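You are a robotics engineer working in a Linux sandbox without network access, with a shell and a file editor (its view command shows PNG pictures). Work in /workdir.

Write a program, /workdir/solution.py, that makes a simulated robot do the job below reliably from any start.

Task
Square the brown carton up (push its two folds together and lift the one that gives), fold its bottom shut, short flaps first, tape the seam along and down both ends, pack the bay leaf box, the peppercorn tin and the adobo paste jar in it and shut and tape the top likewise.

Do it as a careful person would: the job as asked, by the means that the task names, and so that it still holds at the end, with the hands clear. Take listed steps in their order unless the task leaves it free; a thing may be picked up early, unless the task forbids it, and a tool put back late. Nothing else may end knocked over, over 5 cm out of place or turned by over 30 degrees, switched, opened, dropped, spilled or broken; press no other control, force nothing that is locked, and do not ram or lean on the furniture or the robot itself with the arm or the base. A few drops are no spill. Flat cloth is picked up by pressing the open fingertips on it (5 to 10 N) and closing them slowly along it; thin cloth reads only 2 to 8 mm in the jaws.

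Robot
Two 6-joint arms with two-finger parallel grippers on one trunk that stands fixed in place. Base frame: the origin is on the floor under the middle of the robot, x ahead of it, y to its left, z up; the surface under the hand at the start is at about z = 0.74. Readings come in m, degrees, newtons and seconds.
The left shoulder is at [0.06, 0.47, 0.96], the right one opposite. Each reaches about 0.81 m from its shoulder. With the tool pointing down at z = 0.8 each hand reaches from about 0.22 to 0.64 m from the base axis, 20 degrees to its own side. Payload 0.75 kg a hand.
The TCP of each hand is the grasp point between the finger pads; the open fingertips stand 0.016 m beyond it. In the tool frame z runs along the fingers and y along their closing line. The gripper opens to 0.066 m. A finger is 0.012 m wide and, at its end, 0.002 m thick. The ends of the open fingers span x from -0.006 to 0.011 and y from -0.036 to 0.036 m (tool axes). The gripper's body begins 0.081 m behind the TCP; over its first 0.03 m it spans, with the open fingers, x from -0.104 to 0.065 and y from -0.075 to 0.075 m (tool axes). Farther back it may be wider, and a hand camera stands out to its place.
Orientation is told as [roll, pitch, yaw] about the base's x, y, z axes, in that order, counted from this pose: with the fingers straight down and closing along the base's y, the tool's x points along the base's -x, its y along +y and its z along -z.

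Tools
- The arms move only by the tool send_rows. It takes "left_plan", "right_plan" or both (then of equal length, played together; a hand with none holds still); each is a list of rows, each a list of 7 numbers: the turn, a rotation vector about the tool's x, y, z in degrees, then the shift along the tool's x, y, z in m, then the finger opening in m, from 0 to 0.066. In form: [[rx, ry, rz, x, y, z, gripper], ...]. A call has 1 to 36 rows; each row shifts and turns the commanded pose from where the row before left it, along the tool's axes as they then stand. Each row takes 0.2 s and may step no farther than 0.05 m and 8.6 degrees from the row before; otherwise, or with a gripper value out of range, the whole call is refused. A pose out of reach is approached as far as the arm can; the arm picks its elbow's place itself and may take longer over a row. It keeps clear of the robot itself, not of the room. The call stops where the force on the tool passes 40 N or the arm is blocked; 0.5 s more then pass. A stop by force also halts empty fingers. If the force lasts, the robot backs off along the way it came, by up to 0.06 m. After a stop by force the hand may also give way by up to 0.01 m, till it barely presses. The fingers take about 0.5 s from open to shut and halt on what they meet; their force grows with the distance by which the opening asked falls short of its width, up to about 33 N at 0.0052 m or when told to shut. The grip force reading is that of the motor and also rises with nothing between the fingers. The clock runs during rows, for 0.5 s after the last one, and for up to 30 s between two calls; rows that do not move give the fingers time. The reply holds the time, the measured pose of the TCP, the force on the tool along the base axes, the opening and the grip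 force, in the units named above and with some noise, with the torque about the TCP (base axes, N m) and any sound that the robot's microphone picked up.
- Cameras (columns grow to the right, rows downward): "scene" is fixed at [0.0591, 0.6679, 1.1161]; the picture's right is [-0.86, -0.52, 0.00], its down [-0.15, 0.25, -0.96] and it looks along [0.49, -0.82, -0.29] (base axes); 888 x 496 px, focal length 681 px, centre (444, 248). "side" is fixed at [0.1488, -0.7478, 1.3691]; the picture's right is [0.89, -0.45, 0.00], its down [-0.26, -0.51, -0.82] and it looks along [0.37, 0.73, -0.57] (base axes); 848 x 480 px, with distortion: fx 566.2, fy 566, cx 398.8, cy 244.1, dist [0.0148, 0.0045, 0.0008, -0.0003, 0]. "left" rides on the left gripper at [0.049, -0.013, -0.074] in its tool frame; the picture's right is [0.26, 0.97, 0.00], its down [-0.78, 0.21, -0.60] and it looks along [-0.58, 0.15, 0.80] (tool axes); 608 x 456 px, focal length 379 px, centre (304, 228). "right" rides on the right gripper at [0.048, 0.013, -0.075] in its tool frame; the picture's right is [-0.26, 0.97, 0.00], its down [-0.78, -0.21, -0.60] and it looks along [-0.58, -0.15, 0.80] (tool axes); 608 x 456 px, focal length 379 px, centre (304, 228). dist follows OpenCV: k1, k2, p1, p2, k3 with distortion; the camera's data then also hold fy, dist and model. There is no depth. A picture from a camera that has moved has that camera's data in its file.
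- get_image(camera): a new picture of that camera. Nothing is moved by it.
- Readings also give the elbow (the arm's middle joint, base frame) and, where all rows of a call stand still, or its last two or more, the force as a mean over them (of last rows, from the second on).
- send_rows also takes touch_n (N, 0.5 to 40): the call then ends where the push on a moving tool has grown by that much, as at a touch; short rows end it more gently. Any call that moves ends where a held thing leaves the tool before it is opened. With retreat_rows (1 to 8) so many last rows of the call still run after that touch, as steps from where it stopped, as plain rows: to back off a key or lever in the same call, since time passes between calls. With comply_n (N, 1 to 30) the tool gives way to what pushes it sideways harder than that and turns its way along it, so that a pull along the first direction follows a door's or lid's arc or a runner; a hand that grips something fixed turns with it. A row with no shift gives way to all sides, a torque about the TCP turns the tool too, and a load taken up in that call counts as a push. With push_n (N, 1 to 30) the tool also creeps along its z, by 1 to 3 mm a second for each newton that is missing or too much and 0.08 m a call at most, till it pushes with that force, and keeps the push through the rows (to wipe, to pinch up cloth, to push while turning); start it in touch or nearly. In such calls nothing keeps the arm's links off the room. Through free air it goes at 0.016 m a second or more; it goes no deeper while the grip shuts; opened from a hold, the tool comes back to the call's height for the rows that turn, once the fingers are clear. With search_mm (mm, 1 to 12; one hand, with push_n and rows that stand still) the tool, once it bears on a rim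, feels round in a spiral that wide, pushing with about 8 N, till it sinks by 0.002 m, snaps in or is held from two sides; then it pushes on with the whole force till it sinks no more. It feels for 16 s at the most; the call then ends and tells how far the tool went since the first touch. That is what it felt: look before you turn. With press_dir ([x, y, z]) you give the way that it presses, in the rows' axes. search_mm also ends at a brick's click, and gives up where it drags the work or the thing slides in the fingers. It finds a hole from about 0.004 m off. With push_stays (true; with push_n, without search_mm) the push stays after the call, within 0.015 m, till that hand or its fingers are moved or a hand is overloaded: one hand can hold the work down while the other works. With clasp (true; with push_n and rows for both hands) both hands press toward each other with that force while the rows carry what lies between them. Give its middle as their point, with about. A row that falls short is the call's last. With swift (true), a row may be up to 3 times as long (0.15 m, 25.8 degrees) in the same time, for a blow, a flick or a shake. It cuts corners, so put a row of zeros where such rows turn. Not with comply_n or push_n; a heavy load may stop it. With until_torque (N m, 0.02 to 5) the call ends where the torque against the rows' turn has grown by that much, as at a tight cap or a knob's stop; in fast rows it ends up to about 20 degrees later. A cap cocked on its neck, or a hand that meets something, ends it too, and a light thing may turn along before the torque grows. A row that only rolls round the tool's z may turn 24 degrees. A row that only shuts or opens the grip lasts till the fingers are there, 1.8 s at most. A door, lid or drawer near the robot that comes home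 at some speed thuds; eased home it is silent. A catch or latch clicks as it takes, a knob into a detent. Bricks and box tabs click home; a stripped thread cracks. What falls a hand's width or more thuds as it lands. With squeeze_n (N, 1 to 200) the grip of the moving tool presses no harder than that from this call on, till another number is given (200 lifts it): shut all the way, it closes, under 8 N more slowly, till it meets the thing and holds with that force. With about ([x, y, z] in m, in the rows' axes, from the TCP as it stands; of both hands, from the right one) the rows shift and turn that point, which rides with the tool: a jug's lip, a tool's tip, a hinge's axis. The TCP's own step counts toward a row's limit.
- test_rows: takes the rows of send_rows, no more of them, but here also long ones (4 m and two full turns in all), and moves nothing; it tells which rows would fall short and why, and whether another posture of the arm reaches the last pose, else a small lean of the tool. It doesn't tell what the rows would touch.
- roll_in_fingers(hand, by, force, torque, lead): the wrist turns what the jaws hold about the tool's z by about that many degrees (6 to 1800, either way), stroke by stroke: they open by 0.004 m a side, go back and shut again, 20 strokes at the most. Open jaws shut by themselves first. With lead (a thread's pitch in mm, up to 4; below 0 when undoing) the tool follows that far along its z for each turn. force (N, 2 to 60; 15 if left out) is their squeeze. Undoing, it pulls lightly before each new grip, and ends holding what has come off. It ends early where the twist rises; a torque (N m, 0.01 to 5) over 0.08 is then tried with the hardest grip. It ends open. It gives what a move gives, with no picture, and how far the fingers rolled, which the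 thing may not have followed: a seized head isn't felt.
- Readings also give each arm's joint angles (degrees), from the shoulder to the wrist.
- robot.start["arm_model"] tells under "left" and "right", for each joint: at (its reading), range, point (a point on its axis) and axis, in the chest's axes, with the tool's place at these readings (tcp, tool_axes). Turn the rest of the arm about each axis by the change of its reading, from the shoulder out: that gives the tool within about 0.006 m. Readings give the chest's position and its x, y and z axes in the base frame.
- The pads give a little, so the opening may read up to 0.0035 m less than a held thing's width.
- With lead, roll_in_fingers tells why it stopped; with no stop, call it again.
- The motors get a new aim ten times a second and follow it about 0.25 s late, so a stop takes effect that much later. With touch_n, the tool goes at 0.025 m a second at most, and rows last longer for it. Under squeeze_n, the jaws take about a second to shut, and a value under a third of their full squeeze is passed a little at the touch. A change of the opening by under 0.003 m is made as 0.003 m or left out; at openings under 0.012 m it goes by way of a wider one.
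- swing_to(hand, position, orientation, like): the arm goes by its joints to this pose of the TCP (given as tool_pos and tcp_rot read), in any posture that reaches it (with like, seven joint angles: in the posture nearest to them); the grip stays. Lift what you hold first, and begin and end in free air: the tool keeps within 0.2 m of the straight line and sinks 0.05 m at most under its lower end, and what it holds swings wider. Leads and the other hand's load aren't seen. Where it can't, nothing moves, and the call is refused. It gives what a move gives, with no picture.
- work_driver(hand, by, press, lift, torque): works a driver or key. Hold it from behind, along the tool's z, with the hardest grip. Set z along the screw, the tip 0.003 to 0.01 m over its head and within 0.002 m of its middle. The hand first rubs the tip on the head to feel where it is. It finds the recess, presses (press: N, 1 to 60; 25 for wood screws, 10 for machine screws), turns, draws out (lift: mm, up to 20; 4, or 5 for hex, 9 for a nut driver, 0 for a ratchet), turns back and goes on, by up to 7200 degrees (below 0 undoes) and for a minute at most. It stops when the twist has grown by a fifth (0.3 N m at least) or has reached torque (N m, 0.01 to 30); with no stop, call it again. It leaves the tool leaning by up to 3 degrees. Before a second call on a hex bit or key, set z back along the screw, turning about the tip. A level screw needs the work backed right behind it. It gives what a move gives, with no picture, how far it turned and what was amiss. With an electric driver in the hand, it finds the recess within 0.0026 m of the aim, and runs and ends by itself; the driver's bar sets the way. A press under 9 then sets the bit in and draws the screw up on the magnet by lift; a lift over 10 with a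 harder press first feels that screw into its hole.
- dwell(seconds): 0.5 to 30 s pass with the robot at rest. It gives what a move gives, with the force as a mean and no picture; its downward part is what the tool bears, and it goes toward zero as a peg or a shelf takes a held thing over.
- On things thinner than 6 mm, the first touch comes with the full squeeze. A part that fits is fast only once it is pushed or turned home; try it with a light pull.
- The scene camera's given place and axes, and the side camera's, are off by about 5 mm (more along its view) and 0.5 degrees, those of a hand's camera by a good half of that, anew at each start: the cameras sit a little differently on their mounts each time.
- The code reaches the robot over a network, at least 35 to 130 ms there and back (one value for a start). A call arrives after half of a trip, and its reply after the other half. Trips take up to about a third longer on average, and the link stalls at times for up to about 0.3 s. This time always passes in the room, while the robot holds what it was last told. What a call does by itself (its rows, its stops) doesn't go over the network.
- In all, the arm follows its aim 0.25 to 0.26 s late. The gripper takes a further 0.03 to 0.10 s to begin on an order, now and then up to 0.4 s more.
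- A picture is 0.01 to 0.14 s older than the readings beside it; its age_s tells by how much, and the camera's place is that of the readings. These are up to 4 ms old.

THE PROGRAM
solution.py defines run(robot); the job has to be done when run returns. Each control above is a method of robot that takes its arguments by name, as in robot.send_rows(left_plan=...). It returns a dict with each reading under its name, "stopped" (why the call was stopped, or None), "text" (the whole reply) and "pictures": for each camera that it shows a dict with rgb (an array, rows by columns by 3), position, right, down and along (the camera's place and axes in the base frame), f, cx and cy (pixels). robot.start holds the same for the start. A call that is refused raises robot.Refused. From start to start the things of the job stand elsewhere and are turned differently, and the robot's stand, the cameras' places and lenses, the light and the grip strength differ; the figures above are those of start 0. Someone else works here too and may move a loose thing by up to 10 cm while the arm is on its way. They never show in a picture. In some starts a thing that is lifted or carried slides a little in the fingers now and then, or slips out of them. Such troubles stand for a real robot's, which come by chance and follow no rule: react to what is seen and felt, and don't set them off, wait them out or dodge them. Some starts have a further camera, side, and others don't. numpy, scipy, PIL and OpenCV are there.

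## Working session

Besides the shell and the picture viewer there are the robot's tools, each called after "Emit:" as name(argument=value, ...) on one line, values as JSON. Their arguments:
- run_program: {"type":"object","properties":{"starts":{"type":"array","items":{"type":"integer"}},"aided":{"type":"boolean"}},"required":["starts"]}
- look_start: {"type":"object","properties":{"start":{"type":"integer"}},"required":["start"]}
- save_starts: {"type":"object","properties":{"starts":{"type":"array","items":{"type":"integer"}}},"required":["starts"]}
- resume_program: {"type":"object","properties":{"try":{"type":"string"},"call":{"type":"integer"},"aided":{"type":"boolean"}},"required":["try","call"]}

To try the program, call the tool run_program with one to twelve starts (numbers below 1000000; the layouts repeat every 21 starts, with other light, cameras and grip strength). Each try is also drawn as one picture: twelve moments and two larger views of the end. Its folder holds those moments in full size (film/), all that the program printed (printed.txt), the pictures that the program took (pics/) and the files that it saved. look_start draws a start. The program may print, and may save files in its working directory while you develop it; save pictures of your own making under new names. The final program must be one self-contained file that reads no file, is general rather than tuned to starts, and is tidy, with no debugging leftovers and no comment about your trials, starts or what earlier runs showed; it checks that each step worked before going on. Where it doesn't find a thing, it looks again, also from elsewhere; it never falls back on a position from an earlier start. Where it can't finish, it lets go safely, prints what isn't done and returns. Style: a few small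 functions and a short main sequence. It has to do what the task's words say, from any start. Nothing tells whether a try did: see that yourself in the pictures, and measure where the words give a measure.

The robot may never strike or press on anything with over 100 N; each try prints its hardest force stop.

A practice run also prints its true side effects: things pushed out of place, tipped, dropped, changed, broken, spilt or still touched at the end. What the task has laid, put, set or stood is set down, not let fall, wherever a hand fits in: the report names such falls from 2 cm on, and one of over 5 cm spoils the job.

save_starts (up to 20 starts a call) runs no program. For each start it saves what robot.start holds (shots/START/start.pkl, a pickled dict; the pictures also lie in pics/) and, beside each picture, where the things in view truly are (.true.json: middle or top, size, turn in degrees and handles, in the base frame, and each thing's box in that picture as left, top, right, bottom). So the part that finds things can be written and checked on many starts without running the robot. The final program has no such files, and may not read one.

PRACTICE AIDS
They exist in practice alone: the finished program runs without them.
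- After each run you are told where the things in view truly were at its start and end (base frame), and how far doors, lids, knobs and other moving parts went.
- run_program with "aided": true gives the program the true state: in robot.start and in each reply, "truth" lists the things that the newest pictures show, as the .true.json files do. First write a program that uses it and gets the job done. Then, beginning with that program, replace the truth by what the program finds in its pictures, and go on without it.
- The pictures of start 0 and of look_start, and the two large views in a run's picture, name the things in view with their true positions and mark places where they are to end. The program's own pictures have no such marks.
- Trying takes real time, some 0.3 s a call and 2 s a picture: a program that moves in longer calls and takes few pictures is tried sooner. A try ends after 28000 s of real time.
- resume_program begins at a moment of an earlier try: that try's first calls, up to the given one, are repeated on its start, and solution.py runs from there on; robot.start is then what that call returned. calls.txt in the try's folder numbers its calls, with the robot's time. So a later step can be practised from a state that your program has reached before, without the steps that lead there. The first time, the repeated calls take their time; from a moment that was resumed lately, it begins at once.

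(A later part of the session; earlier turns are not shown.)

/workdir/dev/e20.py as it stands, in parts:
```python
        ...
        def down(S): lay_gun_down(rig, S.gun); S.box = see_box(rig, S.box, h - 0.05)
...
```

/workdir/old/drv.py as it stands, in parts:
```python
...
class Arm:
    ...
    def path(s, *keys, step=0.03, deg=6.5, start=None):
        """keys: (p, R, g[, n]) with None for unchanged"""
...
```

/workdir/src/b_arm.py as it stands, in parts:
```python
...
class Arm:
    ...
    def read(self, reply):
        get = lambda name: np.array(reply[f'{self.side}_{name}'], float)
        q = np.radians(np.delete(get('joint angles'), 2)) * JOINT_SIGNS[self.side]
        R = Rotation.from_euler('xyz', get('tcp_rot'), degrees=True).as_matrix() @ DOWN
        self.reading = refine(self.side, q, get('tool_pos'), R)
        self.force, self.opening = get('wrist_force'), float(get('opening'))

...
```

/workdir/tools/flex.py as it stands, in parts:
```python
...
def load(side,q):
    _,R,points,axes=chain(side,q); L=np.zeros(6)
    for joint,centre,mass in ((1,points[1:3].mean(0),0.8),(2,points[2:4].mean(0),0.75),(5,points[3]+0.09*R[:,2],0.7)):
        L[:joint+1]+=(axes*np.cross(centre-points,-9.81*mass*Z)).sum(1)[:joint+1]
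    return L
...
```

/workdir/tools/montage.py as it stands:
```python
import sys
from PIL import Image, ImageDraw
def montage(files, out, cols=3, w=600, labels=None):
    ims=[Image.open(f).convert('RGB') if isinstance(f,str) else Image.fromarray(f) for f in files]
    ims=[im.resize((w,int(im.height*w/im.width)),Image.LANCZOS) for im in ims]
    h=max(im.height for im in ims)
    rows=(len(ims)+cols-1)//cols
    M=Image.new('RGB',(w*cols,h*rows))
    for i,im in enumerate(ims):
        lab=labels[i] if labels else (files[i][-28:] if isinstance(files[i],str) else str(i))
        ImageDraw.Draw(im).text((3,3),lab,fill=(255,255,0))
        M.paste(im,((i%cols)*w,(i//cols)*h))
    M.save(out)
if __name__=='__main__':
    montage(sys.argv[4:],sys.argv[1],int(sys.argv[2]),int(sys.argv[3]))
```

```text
start 390: the program ran to its end; ended at 1326 s after 762 calls; force stops 0; side effects: parcel bay was dropped, not set down; bay leaf box was let fall 17 cm into its place; picture: runs/072_start390/film.png
truly, at the start (base frame, m): brown carton middle [0.495, -0.234, 0.742], turned -100.0 degrees; bay leaf box middle [0.56, 0.159, 0.762], turned -58.0 degrees; brown carton inside top [0.451, -0.227, 0.818], turned -100.0 degrees; peppercorn tin middle [0.489, 0.121, 0.764], turned -62.0 degrees; adobo paste jar middle [0.419, 0.083, 0.764], turned -62.0 degrees; brown carton left bottom flap middle [0.417, -0.185, 0.748], turned to 0.0 degrees (shut 90.0, open 0.0); brown carton front bottom flap middle [0.408, -0.219, 0.742], turned to 0.0 degrees (shut 90.0, open 0.0); brown carton left wall middle [0.501, -0.2, 0.748], turned to 2.0 degrees (shut 90.0, open 0.0); brown carton back bottom flap middle [0.383, -0.367, 0.751], turned to 0.0 degrees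 (shut 90.0, open 0.0); brown carton back wall middle [0.47, -0.382, 0.751], turned to 178.0 degrees (shut 90.0, open 0.0); brown carton left top flap middle [0.585, -0.214, 0.748], turned to 0.0 degrees (shut 90.0, open 0.0); brown carton front top flap middle [0.583, -0.249, 0.742], turned to 0.0 degrees (shut 90.0, open 0.0); pink tray middle [0.489, 0.121, 0.747], turned -62.0 degrees; brown carton back top flap middle [0.558, -0.397, 0.751], turned to 0.0 degrees (shut 90.0, open 0.0); leaflet middle [0.723, -0.295, 0.873], turned -98.0 degrees
truly, at the end (base frame, m): brown carton middle [0.406, -0.181, 0.792], turned 81.0 degrees; bay leaf box middle [0.525, 0.011, 0.785], turned 33.0 degrees; brown carton inside top [0.482, -0.193, 0.748], turned 81.0 degrees; peppercorn tin middle [0.524, -0.239, 0.768], turned -126.0 degrees; adobo paste jar middle [0.441, -0.228, 0.768], turned 54.0 degrees; brown carton right wall middle [0.499, -0.082, 0.792], turned to 89.5 degrees (shut 90.0, open 0.0); brown carton right top flap middle [0.499, -0.083, 0.877], turned to 0.9 degrees (shut 90.0, open 0.0); pink tray middle [0.491, 0.126, 0.747], turned -62.0 degrees; brown carton right bottom flap middle [0.494, -0.12, 0.746], turned to 89.9 degrees (shut 90.0, open 0.0); brown carton back wall middle [0.558, -0.204, 0.792], turned to 90.5 degrees (shut 90.0, open 0.0); brown carton back top flap middle [0.558, -0.204, 0.881], turned to 0.6 degrees (shut 90.0, open 0.0); brown carton back bottom flap middle [0.52, -0.198, 0.742], turned to 90.2 degrees (shut 90.0, open 0.0); brown carton front top flap middle [0.407, -0.182, 0.881], turned to 0.9 degrees (shut 90.0, open 0.0); brown carton front bottom flap middle [0.444, -0.187, 0.742], turned to 90.2 degrees (shut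 90.0, open 0.0); brown carton left bottom flap middle [0.471, -0.266, 0.746], turned to 89.9 degrees (shut 90.0, open 0.0); brown carton left top flap middle [0.465, -0.302, 0.877], turned to 1.4 degrees (shut 90.0, open 0.0)
truly, parts that move: brown carton left bottom flap turns from 90 (shut) to 0 (open) degrees: 0 at the start, 0 to 119 on the way, 89.9 at the end; brown carton front bottom flap turns from 90 (shut) to 0 (open) degrees: 0 at the start, 0 to 90.3 on the way, 90.2 at the end; brown carton left wall turns from 90 (shut) to 0 (open) degrees: 2 at the start, 2 to 135 on the way, 89.5 at the end; brown carton back bottom flap turns from 90 (shut) to 0 (open) degrees: 0 at the start, 0 to 90.3 on the way, 90.2 at the end; brown carton back wall turns from 90 (shut) to 0 (open) degrees: 178 at the start, 45 to 178 on the way, 90.5 at the end; brown carton left top flap turns from 90 (shut) to 0 (open) degrees: 0 at the start, 0 to 1.8 on the way, 1.4 at the end; brown carton front top flap turns from 90 (shut) to 0 (open) degrees: 0 at the start, -2.3 to 2 on the way, 0.9 at the end; brown carton back top flap turns from 90 (shut) to 0 (open) degrees: 0 at the start, -0.7 to 6 on the way, 0.6 at the end

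start 392: the program ran to its end; ended at 1325 s after 741 calls; force stops 0; side effects: none; picture: runs/072_start392/film.png
truly, at the start (base frame, m): brown carton middle [0.414, -0.201, 0.742], turned -69.0 degrees; bay leaf box middle [0.304, 0.048, 0.762], turned 105.0 degrees; brown carton inside top [0.372, -0.217, 0.818], turned -69.0 degrees; peppercorn tin middle [0.382, 0.063, 0.764], turned 101.0 degrees; adobo paste jar middle [0.461, 0.078, 0.764], turned 101.0 degrees; brown carton back bottom flap middle [0.385, -0.373, 0.751], turned to 0.0 degrees (shut 90.0, open 0.0); brown carton front bottom flap middle [0.331, -0.233, 0.742], turned to 0.0 degrees (shut 90.0, open 0.0); brown carton back wall middle [0.468, -0.341, 0.751], turned to 178.0 degrees (shut 90.0, open 0.0); brown carton left bottom flap middle [0.322, -0.199, 0.748], turned to 0.0 degrees (shut 90.0, open 0.0); pink tray middle [0.382, 0.063, 0.747], turned 101.0 degrees; brown carton left wall middle [0.401, -0.168, 0.748], turned to 2.0 degrees (shut 90.0, open 0.0); brown carton back top flap middle [0.551, -0.309, 0.751], turned to 0.0 degrees (shut 90.0, open 0.0); brown carton front top flap middle [0.497, -0.169, 0.742], turned to 0.0 degrees (shut 90.0, open 0.0); brown carton left top flap middle [0.48, -0.138, 0.748], turned to 0.0 degrees (shut 90.0, open 0.0); red tape gun middle [0.408, -0.549, 0.769], turned 16.0 degrees; leaflet middle [0.723, -0.139, 0.873], turned -83.0 degrees
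truly, at the end (base frame, m): brown carton middle [0.516, -0.185, 0.792], turned -94.0 degrees; bay leaf box middle [0.407, -0.225, 0.765], turned 176.0 degrees; brown carton inside top [0.44, -0.179, 0.748], turned -94.0 degrees; peppercorn tin middle [0.394, -0.135, 0.768], turned -140.0 degrees; adobo paste jar middle [0.48, -0.14, 0.768], turned 95.0 degrees; red tape gun middle [0.409, -0.549, 0.769], turned 16.0 degrees; brown carton left top flap middle [0.445, -0.106, 0.839], turned to 90.0 degrees (shut 90.0, open 0.0); brown carton back top flap middle [0.401, -0.176, 0.843], turned to 90.3 degrees (shut 90.0, open 0.0); brown carton right top flap middle [0.434, -0.252, 0.839], turned to 90.0 degrees (shut 90.0, open 0.0); brown carton right wall middle [0.431, -0.291, 0.792], turned to 89.7 degrees (shut 90.0, open 0.0); brown carton left wall middle [0.448, -0.067, 0.792], turned to 89.7 degrees (shut 90.0, open 0.0); brown carton front top flap middle [0.478, -0.182, 0.843], turned to 90.3 degrees (shut 90.0, open 0.0); brown carton back wall middle [0.363, -0.173, 0.792], turned to 90.3 degrees (shut 90.0, open 0.0); pink tray middle [0.382, 0.063, 0.747], turned 101.0 degrees; brown carton left bottom flap middle [0.445, -0.106, 0.745], turned to 89.7 degrees (shut 90.0, open 0.0); brown carton back bottom flap middle [0.401, -0.176, 0.742], turned to 90.0 degrees (shut 90.0, open 0.0)
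truly, parts that move: brown carton back bottom flap turns from 90 (shut) to 0 (open) degrees: 0 at the start, 0 to 90.3 on the way, 90 at the end; brown carton front bottom flap turns from 90 (shut) to 0 (open) degrees: 0 at the start, 0 to 90.3 on the way, 90 at the end; brown carton back wall turns from 90 (shut) to 0 (open) degrees: 178 at the start, 45 to 178 on the way, 90.3 at the end; brown carton left bottom flap turns from 90 (shut) to 0 (open) degrees: 0 at the start, 0 to 120.7 on the way, 89.7 at the end; brown carton left wall turns from 90 (shut) to 0 (open) degrees: 2 at the start, 2 to 135 on the way, 89.7 at the end; brown carton back top flap turns from 90 (shut) to 0 (open) degrees: 0 at the start, -0.5 to 90.3 on the way, 90.3 at the end; brown carton front top flap turns from 90 (shut) to 0 (open) degrees: 0 at the start, -2.6 to 90.3 on the way, 90.3 at the end; brown carton left top flap turns from 90 (shut) to 0 (open) degrees: 0 at the start, 0 to 115.4 on the way, 90 at the end

start 393: the program ran to its end; ended at 2085 s after 1191 calls; force stops 0; side effects: none; picture: runs/072_start393/film.png
truly, at the start (base frame, m): brown carton middle [0.464, -0.248, 0.742], turned -87.0 degrees; bay leaf box middle [0.511, 0.006, 0.762], turned -178.0 degrees; brown carton inside top [0.42, -0.25, 0.818], turned -87.0 degrees; peppercorn tin middle [0.515, 0.086, 0.764], turned 178.0 degrees; adobo paste jar middle [0.518, 0.166, 0.764], turned 178.0 degrees; brown carton left bottom flap middle [0.378, -0.217, 0.748], turned to 0.0 degrees (shut 90.0, open 0.0); brown carton front bottom flap middle [0.376, -0.252, 0.742], turned to 0.0 degrees (shut 90.0, open 0.0); brown carton left wall middle [0.462, -0.213, 0.748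], turned to 2.0 degrees (shut 90.0, open 0.0); brown carton back bottom flap middle [0.383, -0.402, 0.751], turned to 0.0 degrees (shut 90.0, open 0.0); brown carton left top flap middle [0.547, -0.208, 0.748], turned to 0.0 degrees (shut 90.0, open 0.0); brown carton front top flap middle [0.553, -0.243, 0.742], turned to 0.0 degrees (shut 90.0, open 0.0); brown carton back wall middle [0.472, -0.397, 0.751], turned to 178.0 degrees (shut 90.0, open 0.0); brown carton right bottom flap middle [0.389, -0.437, 0.744], turned to -0.0 degrees (shut 90.0, open 0.0); brown carton right wall middle [0.474, -0.433, 0.744], turned to 2.0 degrees (shut 90.0, open 0.0); brown carton back top flap middle [0.561, -0.393, 0.751], turned to 0.0 degrees (shut 90.0, open 0.0); pink tray middle [0.515, 0.086, 0.747], turned 178.0 degrees
truly, at the end (base frame, m): brown carton middle [0.515, -0.189, 0.792], turned -96.0 degrees; bay leaf box middle [0.405, -0.225, 0.765], turned -7.0 degrees; brown carton inside top [0.439, -0.181, 0.748], turned -96.0 degrees; peppercorn tin middle [0.395, -0.134, 0.768], turned -21.0 degrees; adobo paste jar middle [0.486, -0.142, 0.768], turned 136.0 degrees; red tape gun middle [0.555, -0.637, 0.769], turned 4.0 degrees; brown carton left top flap middle [0.446, -0.108, 0.839], turned to 90.0 degrees (shut 90.0, open 0.0); brown carton back top flap middle [0.4, -0.178, 0.843], turned to 90.3 degrees (shut 90.0, open 0.0); brown carton left wall middle [0.45, -0.07, 0.792], turned to 89.6 degrees (shut 90.0, open 0.0); brown carton front top flap middle [0.477, -0.185, 0.843], turned to 90.3 degrees (shut 90.0, open 0.0); brown carton back wall middle [0.362, -0.174, 0.792], turned to 90.4 degrees (shut 90.0, open 0.0); brown carton right top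 flap middle [0.431, -0.254, 0.839], turned to 90.0 degrees (shut 90.0, open 0.0); brown carton left bottom flap middle [0.446, -0.108, 0.745], turned to 89.7 degrees (shut 90.0, open 0.0); brown carton right wall middle [0.427, -0.292, 0.792], turned to 89.6 degrees (shut 90.0, open 0.0); brown carton back bottom flap middle [0.4, -0.178, 0.742], turned to 90.0 degrees (shut 90.0, open 0.0); pink tray middle [0.515, 0.087, 0.747], turned 178.0 degrees
truly, parts that move: brown carton left bottom flap turns from 90 (shut) to 0 (open) degrees: 0 at the start, 0 to 124.2 on the way, 89.7 at the end; brown carton front bottom flap turns from 90 (shut) to 0 (open) degrees: 0 at the start, 0 to 90.6 on the way, 90 at the end; brown carton left wall turns from 90 (shut) to 0 (open) degrees: 2 at the start, 2 to 135 on the way, 89.6 at the end; brown carton back bottom flap turns from 90 (shut) to 0 (open) degrees: 0 at the start, 0 to 90.3 on the way, 90 at the end; brown carton left top flap turns from 90 (shut) to 0 (open) degrees: 0 at the start, 0 to 113.8 on the way, 90 at the end; brown carton front top flap turns from 90 (shut) to 0 (open) degrees: 0 at the start, -1.8 to 90.3 on the way, 90.3 at the end; brown carton back wall turns from 90 (shut) to 0 (open) degrees: 178 at the start, 45 to 178 on the way, 90.4 at the end; brown carton right bottom flap turns from 90 (shut) to 0 (open) degrees: -0 at the start, -0 to 115.6 on the way, 89.7 at the end

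start 394: the program ran to its end; ended at 1547 s after 879 calls; force stops 0; side effects: none; picture: runs/072_start394/film.png
truly, at the start (base frame, m): brown carton middle [0.332, -0.168, 0.742], turned -100.0 degrees; bay leaf box middle [0.492, 0.084, 0.762], turned -115.0 degrees; brown carton inside top [0.288, -0.16, 0.818], turned -100.0 degrees; peppercorn tin middle [0.422, 0.122, 0.764], turned -119.0 degrees; adobo paste jar middle [0.352, 0.161, 0.764], turned -119.0 degrees; brown carton back wall middle [0.305, -0.315, 0.751], turned to 178.0 degrees (shut 90.0, open 0.0); brown carton back top flap middle [0.393, -0.331, 0.751], turned to 0.0 degrees (shut 90.0, open 0.0); brown carton left wall middle [0.338, -0.133, 0.748], turned to 2.0 degrees (shut 90.0, open 0.0); brown carton front top flap middle [0.419, -0.183, 0.742], turned to 0.0 degrees (shut 90.0, open 0.0); brown carton left top flap middle [0.421, -0.148, 0.748], turned to 0.0 degrees (shut 90.0, open 0.0); brown carton back bottom flap middle [0.218, -0.3, 0.751], turned to 0.0 degrees (shut 90.0, open 0.0); brown carton front bottom flap middle [0.244, -0.152, 0.742], turned to 0.0 degrees (shut 90.0, open 0.0); brown carton left bottom flap middle [0.254, -0.118, 0.748], turned to 0.0 degrees (shut 90.0, open 0.0); pink tray middle [0.422, 0.122, 0.747], turned -119.0 degrees; leaflet middle [0.622, -0.263, 0.873], turned -80.0 degrees; red tape gun middle [0.331, -0.596, 0.769], turned 9.0 degrees
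truly, at the end (base frame, m): brown carton middle [0.469, -0.199, 0.792], turned -98.0 degrees; bay leaf box middle [0.358, -0.234, 0.765], turned 174.0 degrees; brown carton inside top [0.393, -0.189, 0.748], turned -98.0 degrees; peppercorn tin middle [0.349, -0.15, 0.767], turned 55.0 degrees; adobo paste jar middle [0.445, -0.153, 0.768], turned -116.0 degrees; red tape gun middle [0.339, -0.596, 0.769], turned 9.0 degrees; brown carton left top flap middle [0.403, -0.116, 0.839], turned to 90.0 degrees (shut 90.0, open 0.0); brown carton back top flap middle [0.354, -0.184, 0.843], turned to 90.3 degrees (shut 90.0, open 0.0); brown carton left wall middle [0.408, -0.078, 0.792], turned to 89.6 degrees (shut 90.0, open 0.0); brown carton front top flap middle [0.431, -0.194, 0.843], turned to 90.3 degrees (shut 90.0, open 0.0); brown carton right top flap middle [0.383, -0.262, 0.839], turned to 90.0 degrees (shut 90.0, open 0.0); brown carton back wall middle [0.317, -0.179, 0.792], turned to 90.4 degrees (shut 90.0, open 0.0); brown carton right wall middle [0.378, -0.3, 0.792], turned to 89.6 degrees (shut 90.0, open 0.0); brown carton left bottom flap middle [0.403, -0.116, 0.745], turned to 89.7 degrees (shut 90.0, open 0.0); pink tray middle [0.422, 0.122, 0.747], turned -119.0 degrees; brown carton back bottom flap middle [0.354, -0.184, 0.742], turned to 90.0 degrees (shut 90.0, open 0.0)
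truly, parts that move: brown carton back wall turns from 90 (shut) to 0 (open) degrees: 178 at the start, 45 to 178 on the way, 90.4 at the end; brown carton back top flap turns from 90 (shut) to 0 (open) degrees: 0 at the start, -0.5 to 90.3 on the way, 90.3 at the end; brown carton left wall turns from 90 (shut) to 0 (open) degrees: 2 at the start, 2 to 135 on the way, 89.6 at the end; brown carton front top flap turns from 90 (shut) to 0 (open) degrees: 0 at the start, -3.2 to 90.3 on the way, 90.3 at the end; brown carton left top flap turns from 90 (shut) to 0 (open) degrees: 0 at the start, 0 to 114.6 on the way, 90 at the end; brown carton back bottom flap turns from 90 (shut) to 0 (open) degrees: 0 at the start, 0 to 90.3 on the way, 90 at the end; brown carton front bottom flap turns from 90 (shut) to 0 (open) degrees: 0 at the start, 0 to 90.3 on the way, 90 at the end; brown carton left bottom flap turns from 90 (shut) to 0 (open) degrees: 0 at the start, 0 to 119.1 on the way, 89.7 at the end

start 395: the program ran to its end; ended at 1398 s after 765 calls; force stops 0; side effects: none; picture: runs/072_start395/film.png
truly, at the start (base frame, m): brown carton middle [0.327, -0.218, 0.742], turned -91.0 degrees; bay leaf box middle [0.367, 0.028, 0.762], turned -171.0 degrees; brown carton inside top [0.283, -0.217, 0.818], turned -91.0 degrees; peppercorn tin middle [0.36, 0.108, 0.764], turned -175.0 degrees; adobo paste jar middle [0.353, 0.187, 0.764], turned -175.0 degrees; pink tray middle [0.36, 0.108, 0.747], turned -175.0 degrees; brown carton front top flap middle [0.416, -0.22, 0.742], turned to 0.0 degrees (shut 90.0, open 0.0); brown carton left top flap middle [0.413, -0.185, 0.748], turned to 0.0 degrees (shut 90.0, open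 0.0); brown carton left wall middle [0.328, -0.183, 0.748], turned to 2.0 degrees (shut 90.0, open 0.0); brown carton back top flap middle [0.413, -0.37, 0.751], turned to 0.0 degrees (shut 90.0, open 0.0); brown carton back wall middle [0.324, -0.368, 0.751], turned to 178.0 degrees (shut 90.0, open 0.0); brown carton left bottom flap middle [0.243, -0.181, 0.748], turned to 0.0 degrees (shut 90.0, open 0.0); brown carton right top flap middle [0.408, -0.405, 0.744], turned to -0.0 degrees (shut 90.0, open 0.0); brown carton front bottom flap middle [0.238, -0.216, 0.742], turned to 0.0 degrees (shut 90.0, open 0.0); brown carton back bottom flap middle [0.235, -0.366, 0.751], turned to 0.0 degrees (shut 90.0, open 0.0); leaflet middle [0.652, -0.249, 0.873], turned -88.0 degrees
truly, at the end (base frame, m): brown carton middle [0.515, -0.188, 0.792], turned -95.0 degrees; bay leaf box middle [0.405, -0.228, 0.765], turned -6.0 degrees; brown carton inside top [0.439, -0.181, 0.748], turned -95.0 degrees; peppercorn tin middle [0.397, -0.143, 0.767], turned -65.0 degrees; adobo paste jar middle [0.472, -0.144, 0.768], turned 154.0 degrees; red tape gun middle [0.343, -0.593, 0.769], turned 15.0 degrees; brown carton left top flap middle [0.445, -0.108, 0.839], turned to 90.0 degrees (shut 90.0, open 0.0); brown carton back top flap middle [0.4, -0.178, 0.843], turned to 90.3 degrees (shut 90.0, open 0.0); brown carton left wall middle [0.449, -0.07, 0.792], turned to 89.7 degrees (shut 90.0, open 0.0); brown carton front top flap middle [0.477, -0.184, 0.843], turned to 90.3 degrees (shut 90.0, open 0.0); brown carton back wall middle [0.362, -0.174, 0.792], turned to 90.3 degrees (shut 90.0, open 0.0); brown carton right top flap middle [0.431, -0.254, 0.839], turned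 to 90.0 degrees (shut 90.0, open 0.0); brown carton right wall middle [0.428, -0.292, 0.792], turned to 89.7 degrees (shut 90.0, open 0.0); pink tray middle [0.36, 0.108, 0.747], turned -175.0 degrees; brown carton left bottom flap middle [0.445, -0.108, 0.745], turned to 89.7 degrees (shut 90.0, open 0.0); brown carton back bottom flap middle [0.4, -0.178, 0.742], turned to 90.0 degrees (shut 90.0, open 0.0)
truly, parts that move: brown carton front top flap turns from 90 (shut) to 0 (open) degrees: 0 at the start, -3.3 to 90.3 on the way, 90.3 at the end; brown carton left top flap turns from 90 (shut) to 0 (open) degrees: 0 at the start, 0 to 117.4 on the way, 90 at the end; brown carton left wall turns from 90 (shut) to 0 (open) degrees: 2 at the start, 2 to 135 on the way, 89.7 at the end; brown carton back top flap turns from 90 (shut) to 0 (open) degrees: 0 at the start, -0.1 to 90.3 on the way, 90.3 at the end; brown carton back wall turns from 90 (shut) to 0 (open) degrees: 178 at the start, 45 to 178 on the way, 90.3 at the end; brown carton left bottom flap turns from 90 (shut) to 0 (open) degrees: 0 at the start, 0 to 119.6 on the way, 89.7 at the end; brown carton right top flap turns from 90 (shut) to 0 (open) degrees: -0 at the start, -0 to 117.4 on the way, 90 at the end; brown carton front bottom flap turns from 90 (shut) to 0 (open) degrees: 0 at the start, 0 to 90.7 on the way, 90 at the end

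start 397: the program ran to its end; ended at 1919 s after 1052 calls; force stops 0; side effects: parcel back top is still touched; parcel front top is still touched; picture: runs/072_start397/film.png
truly, at the start (base frame, m): brown carton middle [0.44, -0.232, 0.742], turned -81.0 degrees; bay leaf box middle [0.67, 0.122, 0.762], turned -72.0 degrees; brown carton inside top [0.396, -0.239, 0.818], turned -81.0 degrees; peppercorn tin middle [0.593, 0.102, 0.764], turned -76.0 degrees; adobo paste jar middle [0.515, 0.083, 0.764], turned -76.0 degrees; brown carton left wall middle [0.434, -0.197, 0.748], turned to 2.0 degrees (shut 90.0, open 0.0); brown carton left bottom flap middle [0.35, -0.211, 0.748], turned to 0.0 degrees (shut 90.0, open 0.0); brown carton front bottom flap middle [0.352, -0.246, 0.742], turned to 0.0 degrees (shut 90.0, open 0.0); brown carton left top flap middle [0.518, -0.183, 0.748], turned to 0.0 degrees (shut 90.0, open 0.0); brown carton back wall middle [0.464, -0.38, 0.751], turned to 178.0 degrees (shut 90.0, open 0.0); brown carton front top flap middle [0.527, -0.217, 0.742], turned to 0.0 degrees (shut 90.0, open 0.0); brown carton back bottom flap middle [0.377, -0.394, 0.751], turned to 0.0 degrees (shut 90.0, open 0.0); brown carton back top flap middle [0.552, -0.365, 0.751], turned to 0.0 degrees (shut 90.0, open 0.0); brown carton right wall middle [0.47, -0.415, 0.744], turned to 2.0 degrees (shut 90.0, open 0.0); brown carton right bottom flap middle [0.386, -0.428, 0.744], turned to -0.0 degrees (shut 90.0, open 0.0); brown carton right top flap middle [0.554, -0.401, 0.744], turned to -0.0 degrees (shut 90.0, open 0.0)
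truly, at the end (base frame, m): brown carton middle [0.361, -0.156, 0.792], turned 79.0 degrees; bay leaf box middle [0.475, -0.129, 0.765], turned -11.0 degrees; brown carton inside top [0.436, -0.171, 0.748], turned 79.0 degrees; peppercorn tin middle [0.476, -0.219, 0.767], turned -151.0 degrees; adobo paste jar middle [0.386, -0.194, 0.767], turned 65.0 degrees; brown carton right top flap middle [0.451, -0.099, 0.839], turned to 90.0 degrees (shut 90.0, open 0.0); brown carton right wall middle [0.458, -0.061, 0.792], turned to 89.6 degrees (shut 90.0, open 0.0); brown carton back top flap middle [0.474, -0.178, 0.843], turned to 90.3 degrees (shut 90.0, open 0.0); brown carton front top flap middle [0.398, -0.164, 0.843], turned to 90.3 degrees (shut 90.0, open 0.0); brown carton back wall middle [0.512, -0.185, 0.792], turned to 90.4 degrees (shut 90.0, open 0.0); brown carton back bottom flap middle [0.474, -0.178, 0.742], turned to 90.0 degrees (shut 90.0, open 0.0); brown carton front bottom flap middle [0.398, -0.164, 0.742], turned to 90.0 degrees (shut 90.0, open 0.0); brown carton left top flap middle [0.422, -0.243, 0.839], turned to 90.0 degrees (shut 90.0, open 0.0); brown carton left bottom flap middle [0.422, -0.243, 0.745], turned to 89.7 degrees (shut 90.0, open 0.0); brown carton left wall middle [0.415, -0.281, 0.792], turned to 89.6 degrees (shut 90.0, open 0.0); pink tray middle [0.593, 0.102, 0.747], turned -76.0 degrees
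truly, parts that move: brown carton left wall turns from 90 (shut) to 0 (open) degrees: 2 at the start, 2 to 135 on the way, 89.6 at the end; brown carton left bottom flap turns from 90 (shut) to 0 (open) degrees: 0 at the start, 0 to 117 on the way, 89.7 at the end; brown carton front bottom flap turns from 90 (shut) to 0 (open) degrees: 0 at the start, 0 to 90.6 on the way, 90 at the end; brown carton left top flap turns from 90 (shut) to 0 (open) degrees: 0 at the start, 0 to 114.6 on the way, 90 at the end; brown carton back wall turns from 90 (shut) to 0 (open) degrees: 178 at the start, 45 to 178 on the way, 90.4 at the end; brown carton front top flap turns from 90 (shut) to 0 (open) degrees: 0 at the start, -2.4 to 90.3 on the way, 90.3 at the end; brown carton back bottom flap turns from 90 (shut) to 0 (open) degrees: 0 at the start, 0 to 90.3 on the way, 90 at the end; brown carton back top flap turns from 90 (shut) to 0 (open) degrees: 0 at the start, -0.4 to 90.3 on the way, 90.3 at the end
```

```bash
cd /workdir; for d in runs/072_*; do echo "== ${d##*start}: $(grep -E 'CHECKPOINT|TROUBLE|tape gaps|FAILED|out of reach|REPOS' $d/log.txt | sed -E 's/CHECKPOINT ([a-z_0-9]+) .*/\1/; s/ +tape gaps /g/; s/(g[0-9.]{1,5})[0-9]* ([0-9.]{1,5})[0-9]*/\1,\2/; s/TROUBLE (.{1,38}).*@.*/{\1}/; s/.*out of reach.*/OOR/; s/ +REPOS.*/REP/; s/g0.0,0.0/ok/' | tr '\n' ' ' | sed 's/survey plan square upend/../; s/back stand/../; s/pack1 pack2 pack3/packs/; s/g0\.0/g./g; s/,0\.0/,./g')"; done | cut -c1-520
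```

```text
== 378: .. g.4,. g.28,. g.16,. b_tape1 b_spin g.12,. g.2,. g.2,. b_tape2 .. packs g.36,. g.4,. g.32,. t_tape1 {the carton did not turn round } t_spin g.28,. g.2,. g.28,. t_tape2 gun 
== 381: .. g.28,. g.12,. g.12,. b_tape1 OOR REP b_spin g.12,. ok b_tape2 .. {the peppercorn tin has moved } pack1 pack2 {the bay leaf box is not in the fingers} {stopped in row 5 (left hand): the held} pack3 ok t_tape1 t_spin ok t_tape2 gun 
== 383: .. ok b_tape1 OOR REP b_spin ok28 ok b_tape2 .. pack1 pack2 {the adobo paste jar has moved } pack3 ok t_tape1 {the right hand cannot reach [ 0.578 -0} {the right hand cannot reach [ 0.578 -0} {the right hand cannot reach [ 0.578 -0} {the right hand cannot reach [ 0.577 -0} FAILED 
== 385: .. g.36,. g.2,. g.2,. b_tape1 b_spin g.12,. g.12,. g.16,. b_tape2 .. {stopped in row 12 (right hand): the he} {stopped in row 1 (right hand): the for} {the bay leaf box was not found } {the bay leaf box was not found } FAILED 
== 386: survey {stopped in row 5 (right hand): the hel} plan square upend g.24,.28 g.32,.28 g.28,. b_tape1 b_spin g.2,.28 g.16,. g.2,. b_tape2 .. {the peppercorn tin has moved } packs ok t_tape1 {the right hand cannot reach [ 0.58  -0} {the right hand cannot reach [ 0.58  -0} {the right hand cannot reach [ 0.58  -0} {the right hand cannot reach [ 0.58  -0} FAILED 
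== 387: .. g.8,. g.32,. g.36,. b_tape1 b_spin ok b_tape2 .. packs g.44,.28 g.44,. g.4,. t_tape1 t_spin g.36,. g.32,. g.32,. t_tape2 gun 
== 390: .. g.24,. g.08,. b_tape1 OOR REP b_spin REP g.12,. {stopped in row 7 (right hand): the hel} g.08,. b_tape2 .. {stopped in row 8 (right hand): the hel} pack1 pack2 {the bay leaf box is not in the fingers} {the bay leaf box is not in the fingers} {the bay leaf box has moved } {the bay leaf box has moved } FAILED 
== 392: .. ok b_tape1 b_spin ok b_tape2 .. packs ok t_tape1 t_spin ok t_tape2 gun 
== 393: .. g0.108,. g.8,. g.64,. b_tape1 b_spin g0.108,.28 g.56,. g.6,. b_tape2 .. packs g.2,. g.68,. g.08,. t_tape1 OOR REP t_spin g.64,. g.6,. g.6,. t_tape2 gun 
== 394: .. ok b_tape1 b_spin ok b_tape2 .. packs ok16 ok t_tape1 t_spin ok t_tape2 gun 
== 395: .. ok b_tape1 b_spin ok b_tape2 .. packs ok t_tape1 t_spin ok t_tape2 gun 
== 397: .. {the tape does not hold the flaps } g.88,. g.48,. g.44,. b_tape1 b_spin g.36,. g.32,. g.28,. b_tape2 .. {the bay leaf box is not in the fingers} packs {stopped in row 3 (right hand): the hel} {the tape gun was not found } {the tape gun was not found } {the tape gun was not found } FAILED 
```

```bash
cd /workdir && for s in 378 393 392; do echo == $s; grep -m2 -A0 "contrast" runs/072_start$s/log.txt | cut -c1-130; done; cat > tools/tapepics.py <<'EOF'
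# tapepics.py RUN : lists (start, index, above picture, aside picture) of each tape check
import sys, glob, re, os
def checks(run):
    out = []
    for d in sorted(glob.glob(f'/workdir/runs/{run}_*')):
        L = open(d + '/log.txt').read().split('\n'); pics = sorted(int(os.path.basename(f).split('_')[0]) for f in glob.glob(d + '/pics/*_right.png'))
        off = None
        for l in L:
            m = re.match(r'\[(\d+)\] laid', l)
            if m: off = int(m[1])
            if 'tape gaps' in l:
                p = [c for c in pics if c > off][:2]; out.append((d, p, l.split()[-2:]))
    return out
if __name__ == '__main__':
    for d, p, g in checks(sys.argv[1]): print(d[-3:], p, [round(float(x), 3) for x in g])
EOF
python3 tools/tapepics.py 072 | awk '{a[$1]=a[$1] " " $2 $3} END{for(k in a) print k, a[k]}' | sort | cut -c1-150; ls runs/072_start378/pics | sed -n '60,66p'
```

```text
== 378
      contrast 0.77 [ 4  5  8  8 10  9 13 13 16 16 21 22 22 21 23 25 21 24 22 23 24 25 27 23 22 21 26]
      contrast 0.85 [41 44 34 39 48 43 35]
== 393
      contrast 0.76 [ 4  5  6  8  9 10  8  6  4  2  4  6  9  9 11 12 13 14 14 15 15 15 14 15 16 15 14]
      contrast 0.97 [24 28 30 31 32 39 32]
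== 392
      contrast 0.68 [22 22 25 27 28 29 29 32 31 34 33 36 36 35 35 35 38 36 37 35 36 36 33 34 32 33 31]
      contrast 0.72 [43 43 46 42 41 48 45]
378  [259,262] [307,318] [361,363] [464,467] [524,526] [576,583] [906,908] [957,959] [1014,1016] [1139,1152] [1208,1210] [1263,1265]
381  [240,243] [280,282] [337,352] [438,440] [493,496] [942,944] [1023,1037]
383  [258,272] [358,360] [406,411] [768,770]
385  [259,271] [310,312] [368,371] [466,468] [514,516] [569,571]
386  [296,299] [350,352] [399,406] [495,502] [545,547] [601,603] [919,921]
387  [259,271] [329,331] [385,387] [477,486] [808,810] [876,882] [930,932] [1042,1051] [1099,1101] [1156,1158]
390  [267,280] [322,324] [425,428] [500,503]
392  [266,281] [367,369] [658,660] [742,749]
393  [226,237] [278,280] [329,331] [426,428] [476,484] [530,532] [880,882] [924,926] [978,980] [1079,1091] [1141,1143] [1199,1201]
394  [230,232] [336,338] [693,695] [760,767] [879,886]
395  [270,280] [371,373] [679,681] [753,768]
397  [287,289] [342,344] [399,401] [488,497] [539,547] [595,598]
092_right.png
094_right.json
094_right.png
1013_left.json
1013_left.png
1014_right.json
1014_right.png
```

```bash
cd /workdir && cat > tools/tapepics.py <<'EOF'
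# tapepics.py RUN : (folder, above picture, aside picture, gaps) of each tape check
import sys, glob, re, os, pickle
def checks(run):
    out = []
    for d in sorted(glob.glob(f'/workdir/runs/{run}_*')):
        log = pickle.load(open(d + '/log.pkl', 'rb')); ims = [e for e in log if e['name'] == 'get_image']
        files = sorted(glob.glob(d + '/pics/*.png'), key=lambda f: int(os.path.basename(f).split('_')[0])); files = files[len(files) - len(ims):]
        for l in open(d + '/log.txt'):
            m = re.match(r'\[(\d+)\] laid', l)
            if m: off = int(m[1])
            if 'tape gaps' in l:
                k = [i for i, e in enumerate(ims) if e['call'] > off and e['kw']['camera'] == 'right'][:2]
                out.append((d, [files[i] for i in k], [ims[i] for i in k], [round(float(x), 3) for x in l.split()[-2:]]))
    return out
if __name__ == '__main__':
    C = checks(sys.argv[1]); pickle.dump(C, open('/tmp/checks.pkl', 'wb')); print(len(C))
EOF
python3 tools/tapepics.py 072; python3 - <<'EOF'
import pickle, os
C = pickle.load(open('/tmp/checks.pkl','rb'))
g = lambda s, i: [c for c in C if c[0].endswith(str(s))][i][1]
fs = [g(378,0)[0], g(393,0)[0], g(392,0)[0], g(393,2)[0], g(386,0)[1], g(383,1)[1]]
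os.system('cd /workdir; python3 tools/montage.py view/a.png 3 480 ' + ' '.join(fs))
EOF
```

```text
81
```

View /workdir/view/a.png

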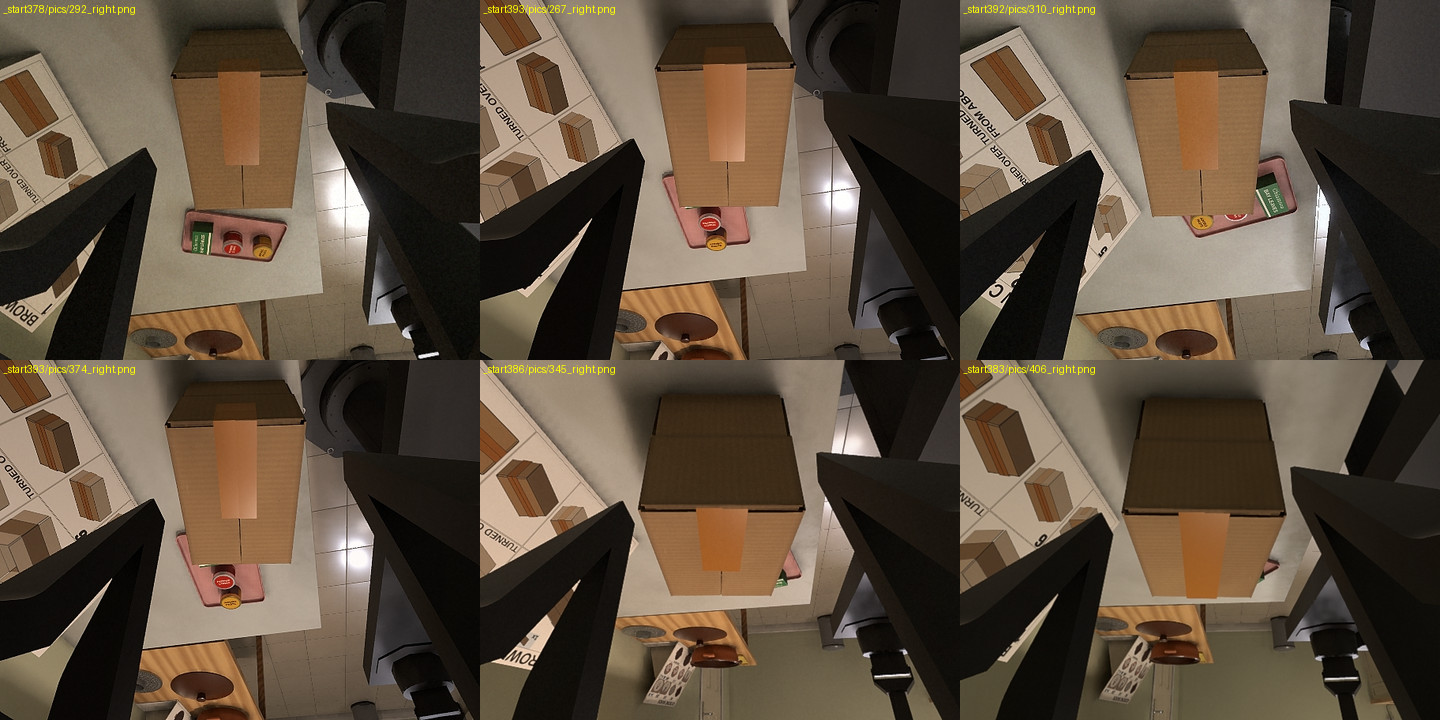

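```bash
cd /workdir && cat tools/lib.py | cut -c1-260 | head -20; grep -m3 -B1 -A4 "\] wall" runs/072_start386/log.txt | cut -c1-210 | head -8
```

```text
import sys, pickle, json, glob, time
sys.path.insert(0,'/workdir/tools')
for _f in sorted(glob.glob('/workdir/src/[a-x]_*.py')): exec(compile(open(_f).read(),_f,'exec'))
np.set_printoptions(precision=4, suppress=True, linewidth=170)
from montage import montage
def layout(s):
    T={}
    for f in glob.glob(f'/workdir/shots/{s}/pics/*.true.json'):
        for t in json.load(open(f))['things']: T[t['name'].replace('brown carton ','')]=t
    i=T['inside']; B=turn(Z,i['yaw']); c=V(*i['top'][:2],TABLE)+B@V(0,0.0447,0)
    return T,c,i['yaw']
def rectify(view,o,ea,eb,ra,rb,res,grid=0.01,gamma=0.7):
    a=np.arange(ra[0],ra[1],res); b=np.arange(rb[1],rb[0],-res); A,B=np.meshgrid(a,b)
    u=view.pixels(o+A[...,None]*ea+B[...,None]*eb).astype(np.float32)
    im=cv2.remap(view.rgb,u[...,0],u[...,1],cv2.INTER_CUBIC); im=(255*(np.clip(im,0,255)/255.)**gamma).astype(np.uint8)
    if grid:
        ov=im.copy()
        for k in range(int(np.ceil(ra[0]/grid)),int(ra[1]/grid)+1):
            x=int(round((k*grid-ra[0])/res)); cv2.line(ov,(x,0),(x,len(b)),(0,255,255) if k%5==0 else (0,90,255),1)
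        for k in range(int(np.ceil(rb[0]/grid)),int(rb[1]/grid)+1):
[270] nose down t=458 l:e1/-3/1 F-0/1/24 o66 r:e0/1/4 F6/4/2 o22 w 89.4 b 90/90/90/90 t 0/-0/-0/4 338/-185/866 -102/90 | 358/-441/1101 -164/87 in hand -41/18/30 
[279] wall 0.112 [ 0.103 -0.002 -0.031] t=467 l:e1/-4/1 F0/2/24 o66 r:e-2/4/2 F-5/-12/-8 o23 w 89.4 b 90/90/90/90 t 0/-0/0/4 338/-185/866 -102/90 | 372/-356/1025 -121/88 in hand -41/24/29 
[280] up t=469 l:e1/-4/1 F0/-0/24 o66 r:e-3/7/1 F1/-4/-11 o24 w 89.4 b 90/90/90/90 t 0/-0/0/4 338/-184/867 -102/90 | 371/-353/1050 -119/88 in hand -40/24/29 
    call 283 heard: rip
[283] top [0.089 0.001 0.02 ] t=474 l:e1/-4/1 F1/1/24 o66 r:e1/3/0 F0/-1/6 o22 w 89.4 b 90/90/90/90 t 0/-0/0/4 338/-185/866 -102/90 | 381/-336/1075 -110/90 in hand -42/20/32 
    call 285 heard: rip, rip, rip
--
[324] nose down t=546 l:e2/-2/1 F-1/1/24 o66 r:e1/0/3 F6/3/2 o22 w 89.4 b 90/90/90/90 t 0/-0/0/2 337/-185/866 -102/90 | 358/-441/1100 -169/87 in hand -41/19/30 
```

```bash
cd /workdir && grep -n -A9 "def views_of" tools/lib.py | cut -c1-220; cat > /tmp/w.py <<'EOF'
import re, glob
for d in sorted(glob.glob('/workdir/runs/072_*')):
    out=[]
    for l in open(d+'/log.txt'):
        m=re.search(r'\] wall (\S+) \[ ?(\S+) +(\S+) +(\S+) ?\].* (\d+)/(-?\d+)/(\d+) (-?\d+)/(\d+) in hand (\S+)',l)
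        if m: w=m
        if 'tape gaps' in l: out.append('%s:%.0f%s'%(w[1][-2:],float(w[2])*1000,'!' if float(l.split()[-1])>0.006 else ''))
    print(d[-3:],' '.join(out))
EOF
python3 /tmp/w.py
```

```text
33:def views_of(run, errors=None, upto=10**6):
34-    """Hand-camera views of a run: (call, View, truth so far)."""
35-    d=glob.glob(f'/workdir/runs/{run}')[0]; log=pickle.load(open(d+'/log.pkl','rb')); fs=[f for f in sorted(glob.glob(d+'/pics/*.png')) if '/000_' not in f]
36-    n=sum(e['name']=='get_image' for e in log); fs=fs[len(fs)-n:]; k=0; T={}; out=[]
37-    if errors is None and glob.glob(d+'/ck_*.pkl'): errors={s:a['errors'] for s,a in pickle.load(open(glob.glob(d+'/ck_*.pkl')[0],'rb'))['arms'].items()}
38-    for e in log:
39-        for t in e['rep'].get('truth',[]): T[t['name'].replace('brown carton ','')]=dict(t,call=e['call'])
40-        if e['name']=='get_image':
41-            side=e['kw']['camera']; f=fs[k]; k+=1
42-            if side not in('left','right') or e['call']>upto: continue
378 22:112 22:113 22:117 22:113 22:114 22:112 22:112 22:112 22:113 22:112 22:113 22:111
381 22:117 22:117 22:117 22:118 22:116 22:117 22:114
383 22:112 12:101! 17:106 12:101
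385 22:113 22:115 22:116 22:114 22:115 22:114
386 12:103! 12:107! 22:115 12:105! 22:114 22:114 22:113
387 12:100 12:101 12:99 12:104 12:101! 12:100 12:101 12:101 12:103 12:101
390 22:118 22:117 22:117 22:115
392 22:115 22:116 22:115 22:114
393 22:114 22:116 22:116 12:109! 22:116 22:116 22:115 22:115 22:117 22:115 22:115 22:116
394 12:102 12:99 22:108! 12:98 12:98
395 22:112 22:113 22:112 22:112
397 22:112 22:117 22:116 22:114 22:113 22:114
```

```bash
cd /workdir && cat > /tmp/w.py <<'EOF'
exec(open('/workdir/tools/lib.py').read())
import re
C = pickle.load(open('/tmp/checks.pkl','rb'))
for s in (383, 386, 387, 393, 394, 392):
    d=f'/workdir/runs/072_start{s}'; L=open(d+'/log.txt').read().split('\n'); out=[]; n=0
    for i,l in enumerate(L):
        m=re.search(r'\[(\d+)\] lifted.* (-?\d+)/(\d+) in hand (\S+)',l)
        if m: lift=m[3]+' '+m[4]
        m=re.search(r'\[(\d+)\] nose down.* (-?\d+)/(\d+) in hand (\S+)',l)
        if m: c0=int(m[1]); nose=m[3]+' '+m[4]; rips=[]
        m=re.search(r'call (\d+) heard: (.*)',l)
        if m and 'c0' in dir(): rips.append((int(m[1]),m[2].count('rip')))
        m=re.search(r'\[(\d+)\] wall (\S+) \[ ?(\S+) +(\S+) +(\S+) ?\].*r:e(\S+) F(\S+) .* (\d+/-?\d+/\d+) -?\d+/90 \| \S+ (-?\d+)/(\d+) in hand (\S+)',l) or re.search(r'\[(\d+)\] wall (\S+) \[ ?(\S+) +(\S+) +(\S+) ?\].*r:e(\S+) F(\S+) .* (\d+/-?\d+/\d+) \S+ \| \S+ (-?\d+)/(\d+) in hand (\S+)',l)
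        if m: w=m
        if 'tape gaps' in l:
            bad=float(l.split()[-1])>0.006; n+=1
            if bad or n<3 and s!=393: print(s,n,'BAD' if bad else 'ok ','lift',lift,'nose',nose,'| wall',w[2],w[3],w[5],'F',w[7],'tilt',w[10],w[11],'rips',[(c-int(w[1]),k) for c,k in rips])
EOF
python3 /tmp/w.py | sed 's/[()]//g'
```

```text
383 1 ok  lift 40 -43/15/35 nose 90 -40/19/33 | wall 0.122 0.112 -0.033 F -6/-10/-8 tilt 90 -39/21/33 rips [0, 1, 1, 1, 5, 1, 7, 3, 8, 0]
383 2 BAD lift 38 -49/15/32 nose 88 -45/19/31 | wall 0.112 0.101 -0.031 F -6/-11/-9 tilt 88 -45/25/30 rips [4, 1, 6, 3, 7, 0]
386 1 BAD lift 38 -44/14/31 nose 87 -41/18/30 | wall 0.112 0.103 -0.031 F -5/-12/-8 tilt 88 -41/24/29 rips [4, 1, 6, 3, 7, 0]
386 2 BAD lift 38 -46/14/32 nose 87 -41/19/30 | wall 0.112 0.107 -0.032 F -5/-12/-7 tilt 87 -42/23/29 rips [4, 1, 6, 3, 7, 0]
386 4 BAD lift 38 -44/15/31 nose 87 -41/20/30 | wall 0.112 0.105 -0.032 F -6/-10/-7 tilt 87 -41/24/29 rips [4, 1, 6, 3, 7, 0]
387 1 ok  lift 41 -37/18/37 nose 92 -44/17/35 | wall 0.112 0.1 -0.032 F -4/-11/-8 tilt 92 -43/23/36 rips [0, 1, 1, 1, 5, 1, 7, 4, 8, 0]
387 2 ok  lift 41 -37/19/37 nose 91 -44/16/35 | wall 0.112 0.101 -0.033 F -5/-10/-8 tilt 91 -43/23/35 rips [0, 1, 1, 1, 6, 1, 8, 3, 9, 1]
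387 5 BAD lift 40 -40/18/37 nose 90 -47/17/35 | wall 0.112 0.101 -0.029 F -5/-8/-4 tilt 91 -46/23/34 rips [5, 1, 7, 4, 8, 0]
393 4 BAD lift 42 -43/18/37 nose 94 -38/15/46 | wall 0.112 0.109 -0.028 F -6/-12/-8 tilt 95 -38/18/45 rips []
394 1 ok  lift 40 -36/17/33 nose 90 -47/20/30 | wall 0.112 0.102 -0.03 F -4/-10/-8 tilt 90 -46/25/30 rips [1, 1, 6, 1, 8, 3, 9, 0]
394 2 ok  lift 41 -32/17/36 nose 92 -44/19/31 | wall 0.112 0.099 -0.03 F -3/-10/-8 tilt 92 -42/26/32 rips [1, 1, 2, 1, 4, 1, 6, 4, 7, 0]
394 3 BAD lift 42 -30/17/36 nose 92 -41/19/32 | wall 0.122 0.108 -0.03 F -6/-9/-5 tilt 92 -40/24/32 rips [0, 1, 5, 1, 7, 3, 8, 0]
392 1 ok  lift 41 -51/20/37 nose 90 -34/13/41 | wall 0.122 0.115 -0.03 F -6/-11/-8 tilt 90 -35/15/40 rips [0, 1, 1, 1, 5, 1, 7, 3, 8, 0]
392 2 ok  lift 40 -53/20/35 nose 89 -36/13/40 | wall 0.122 0.116 -0.031 F -5/-11/-8 tilt 89 -37/15/38 rips [0, 1, 1, 1, 5, 1, 7, 3, 8, 0]
```

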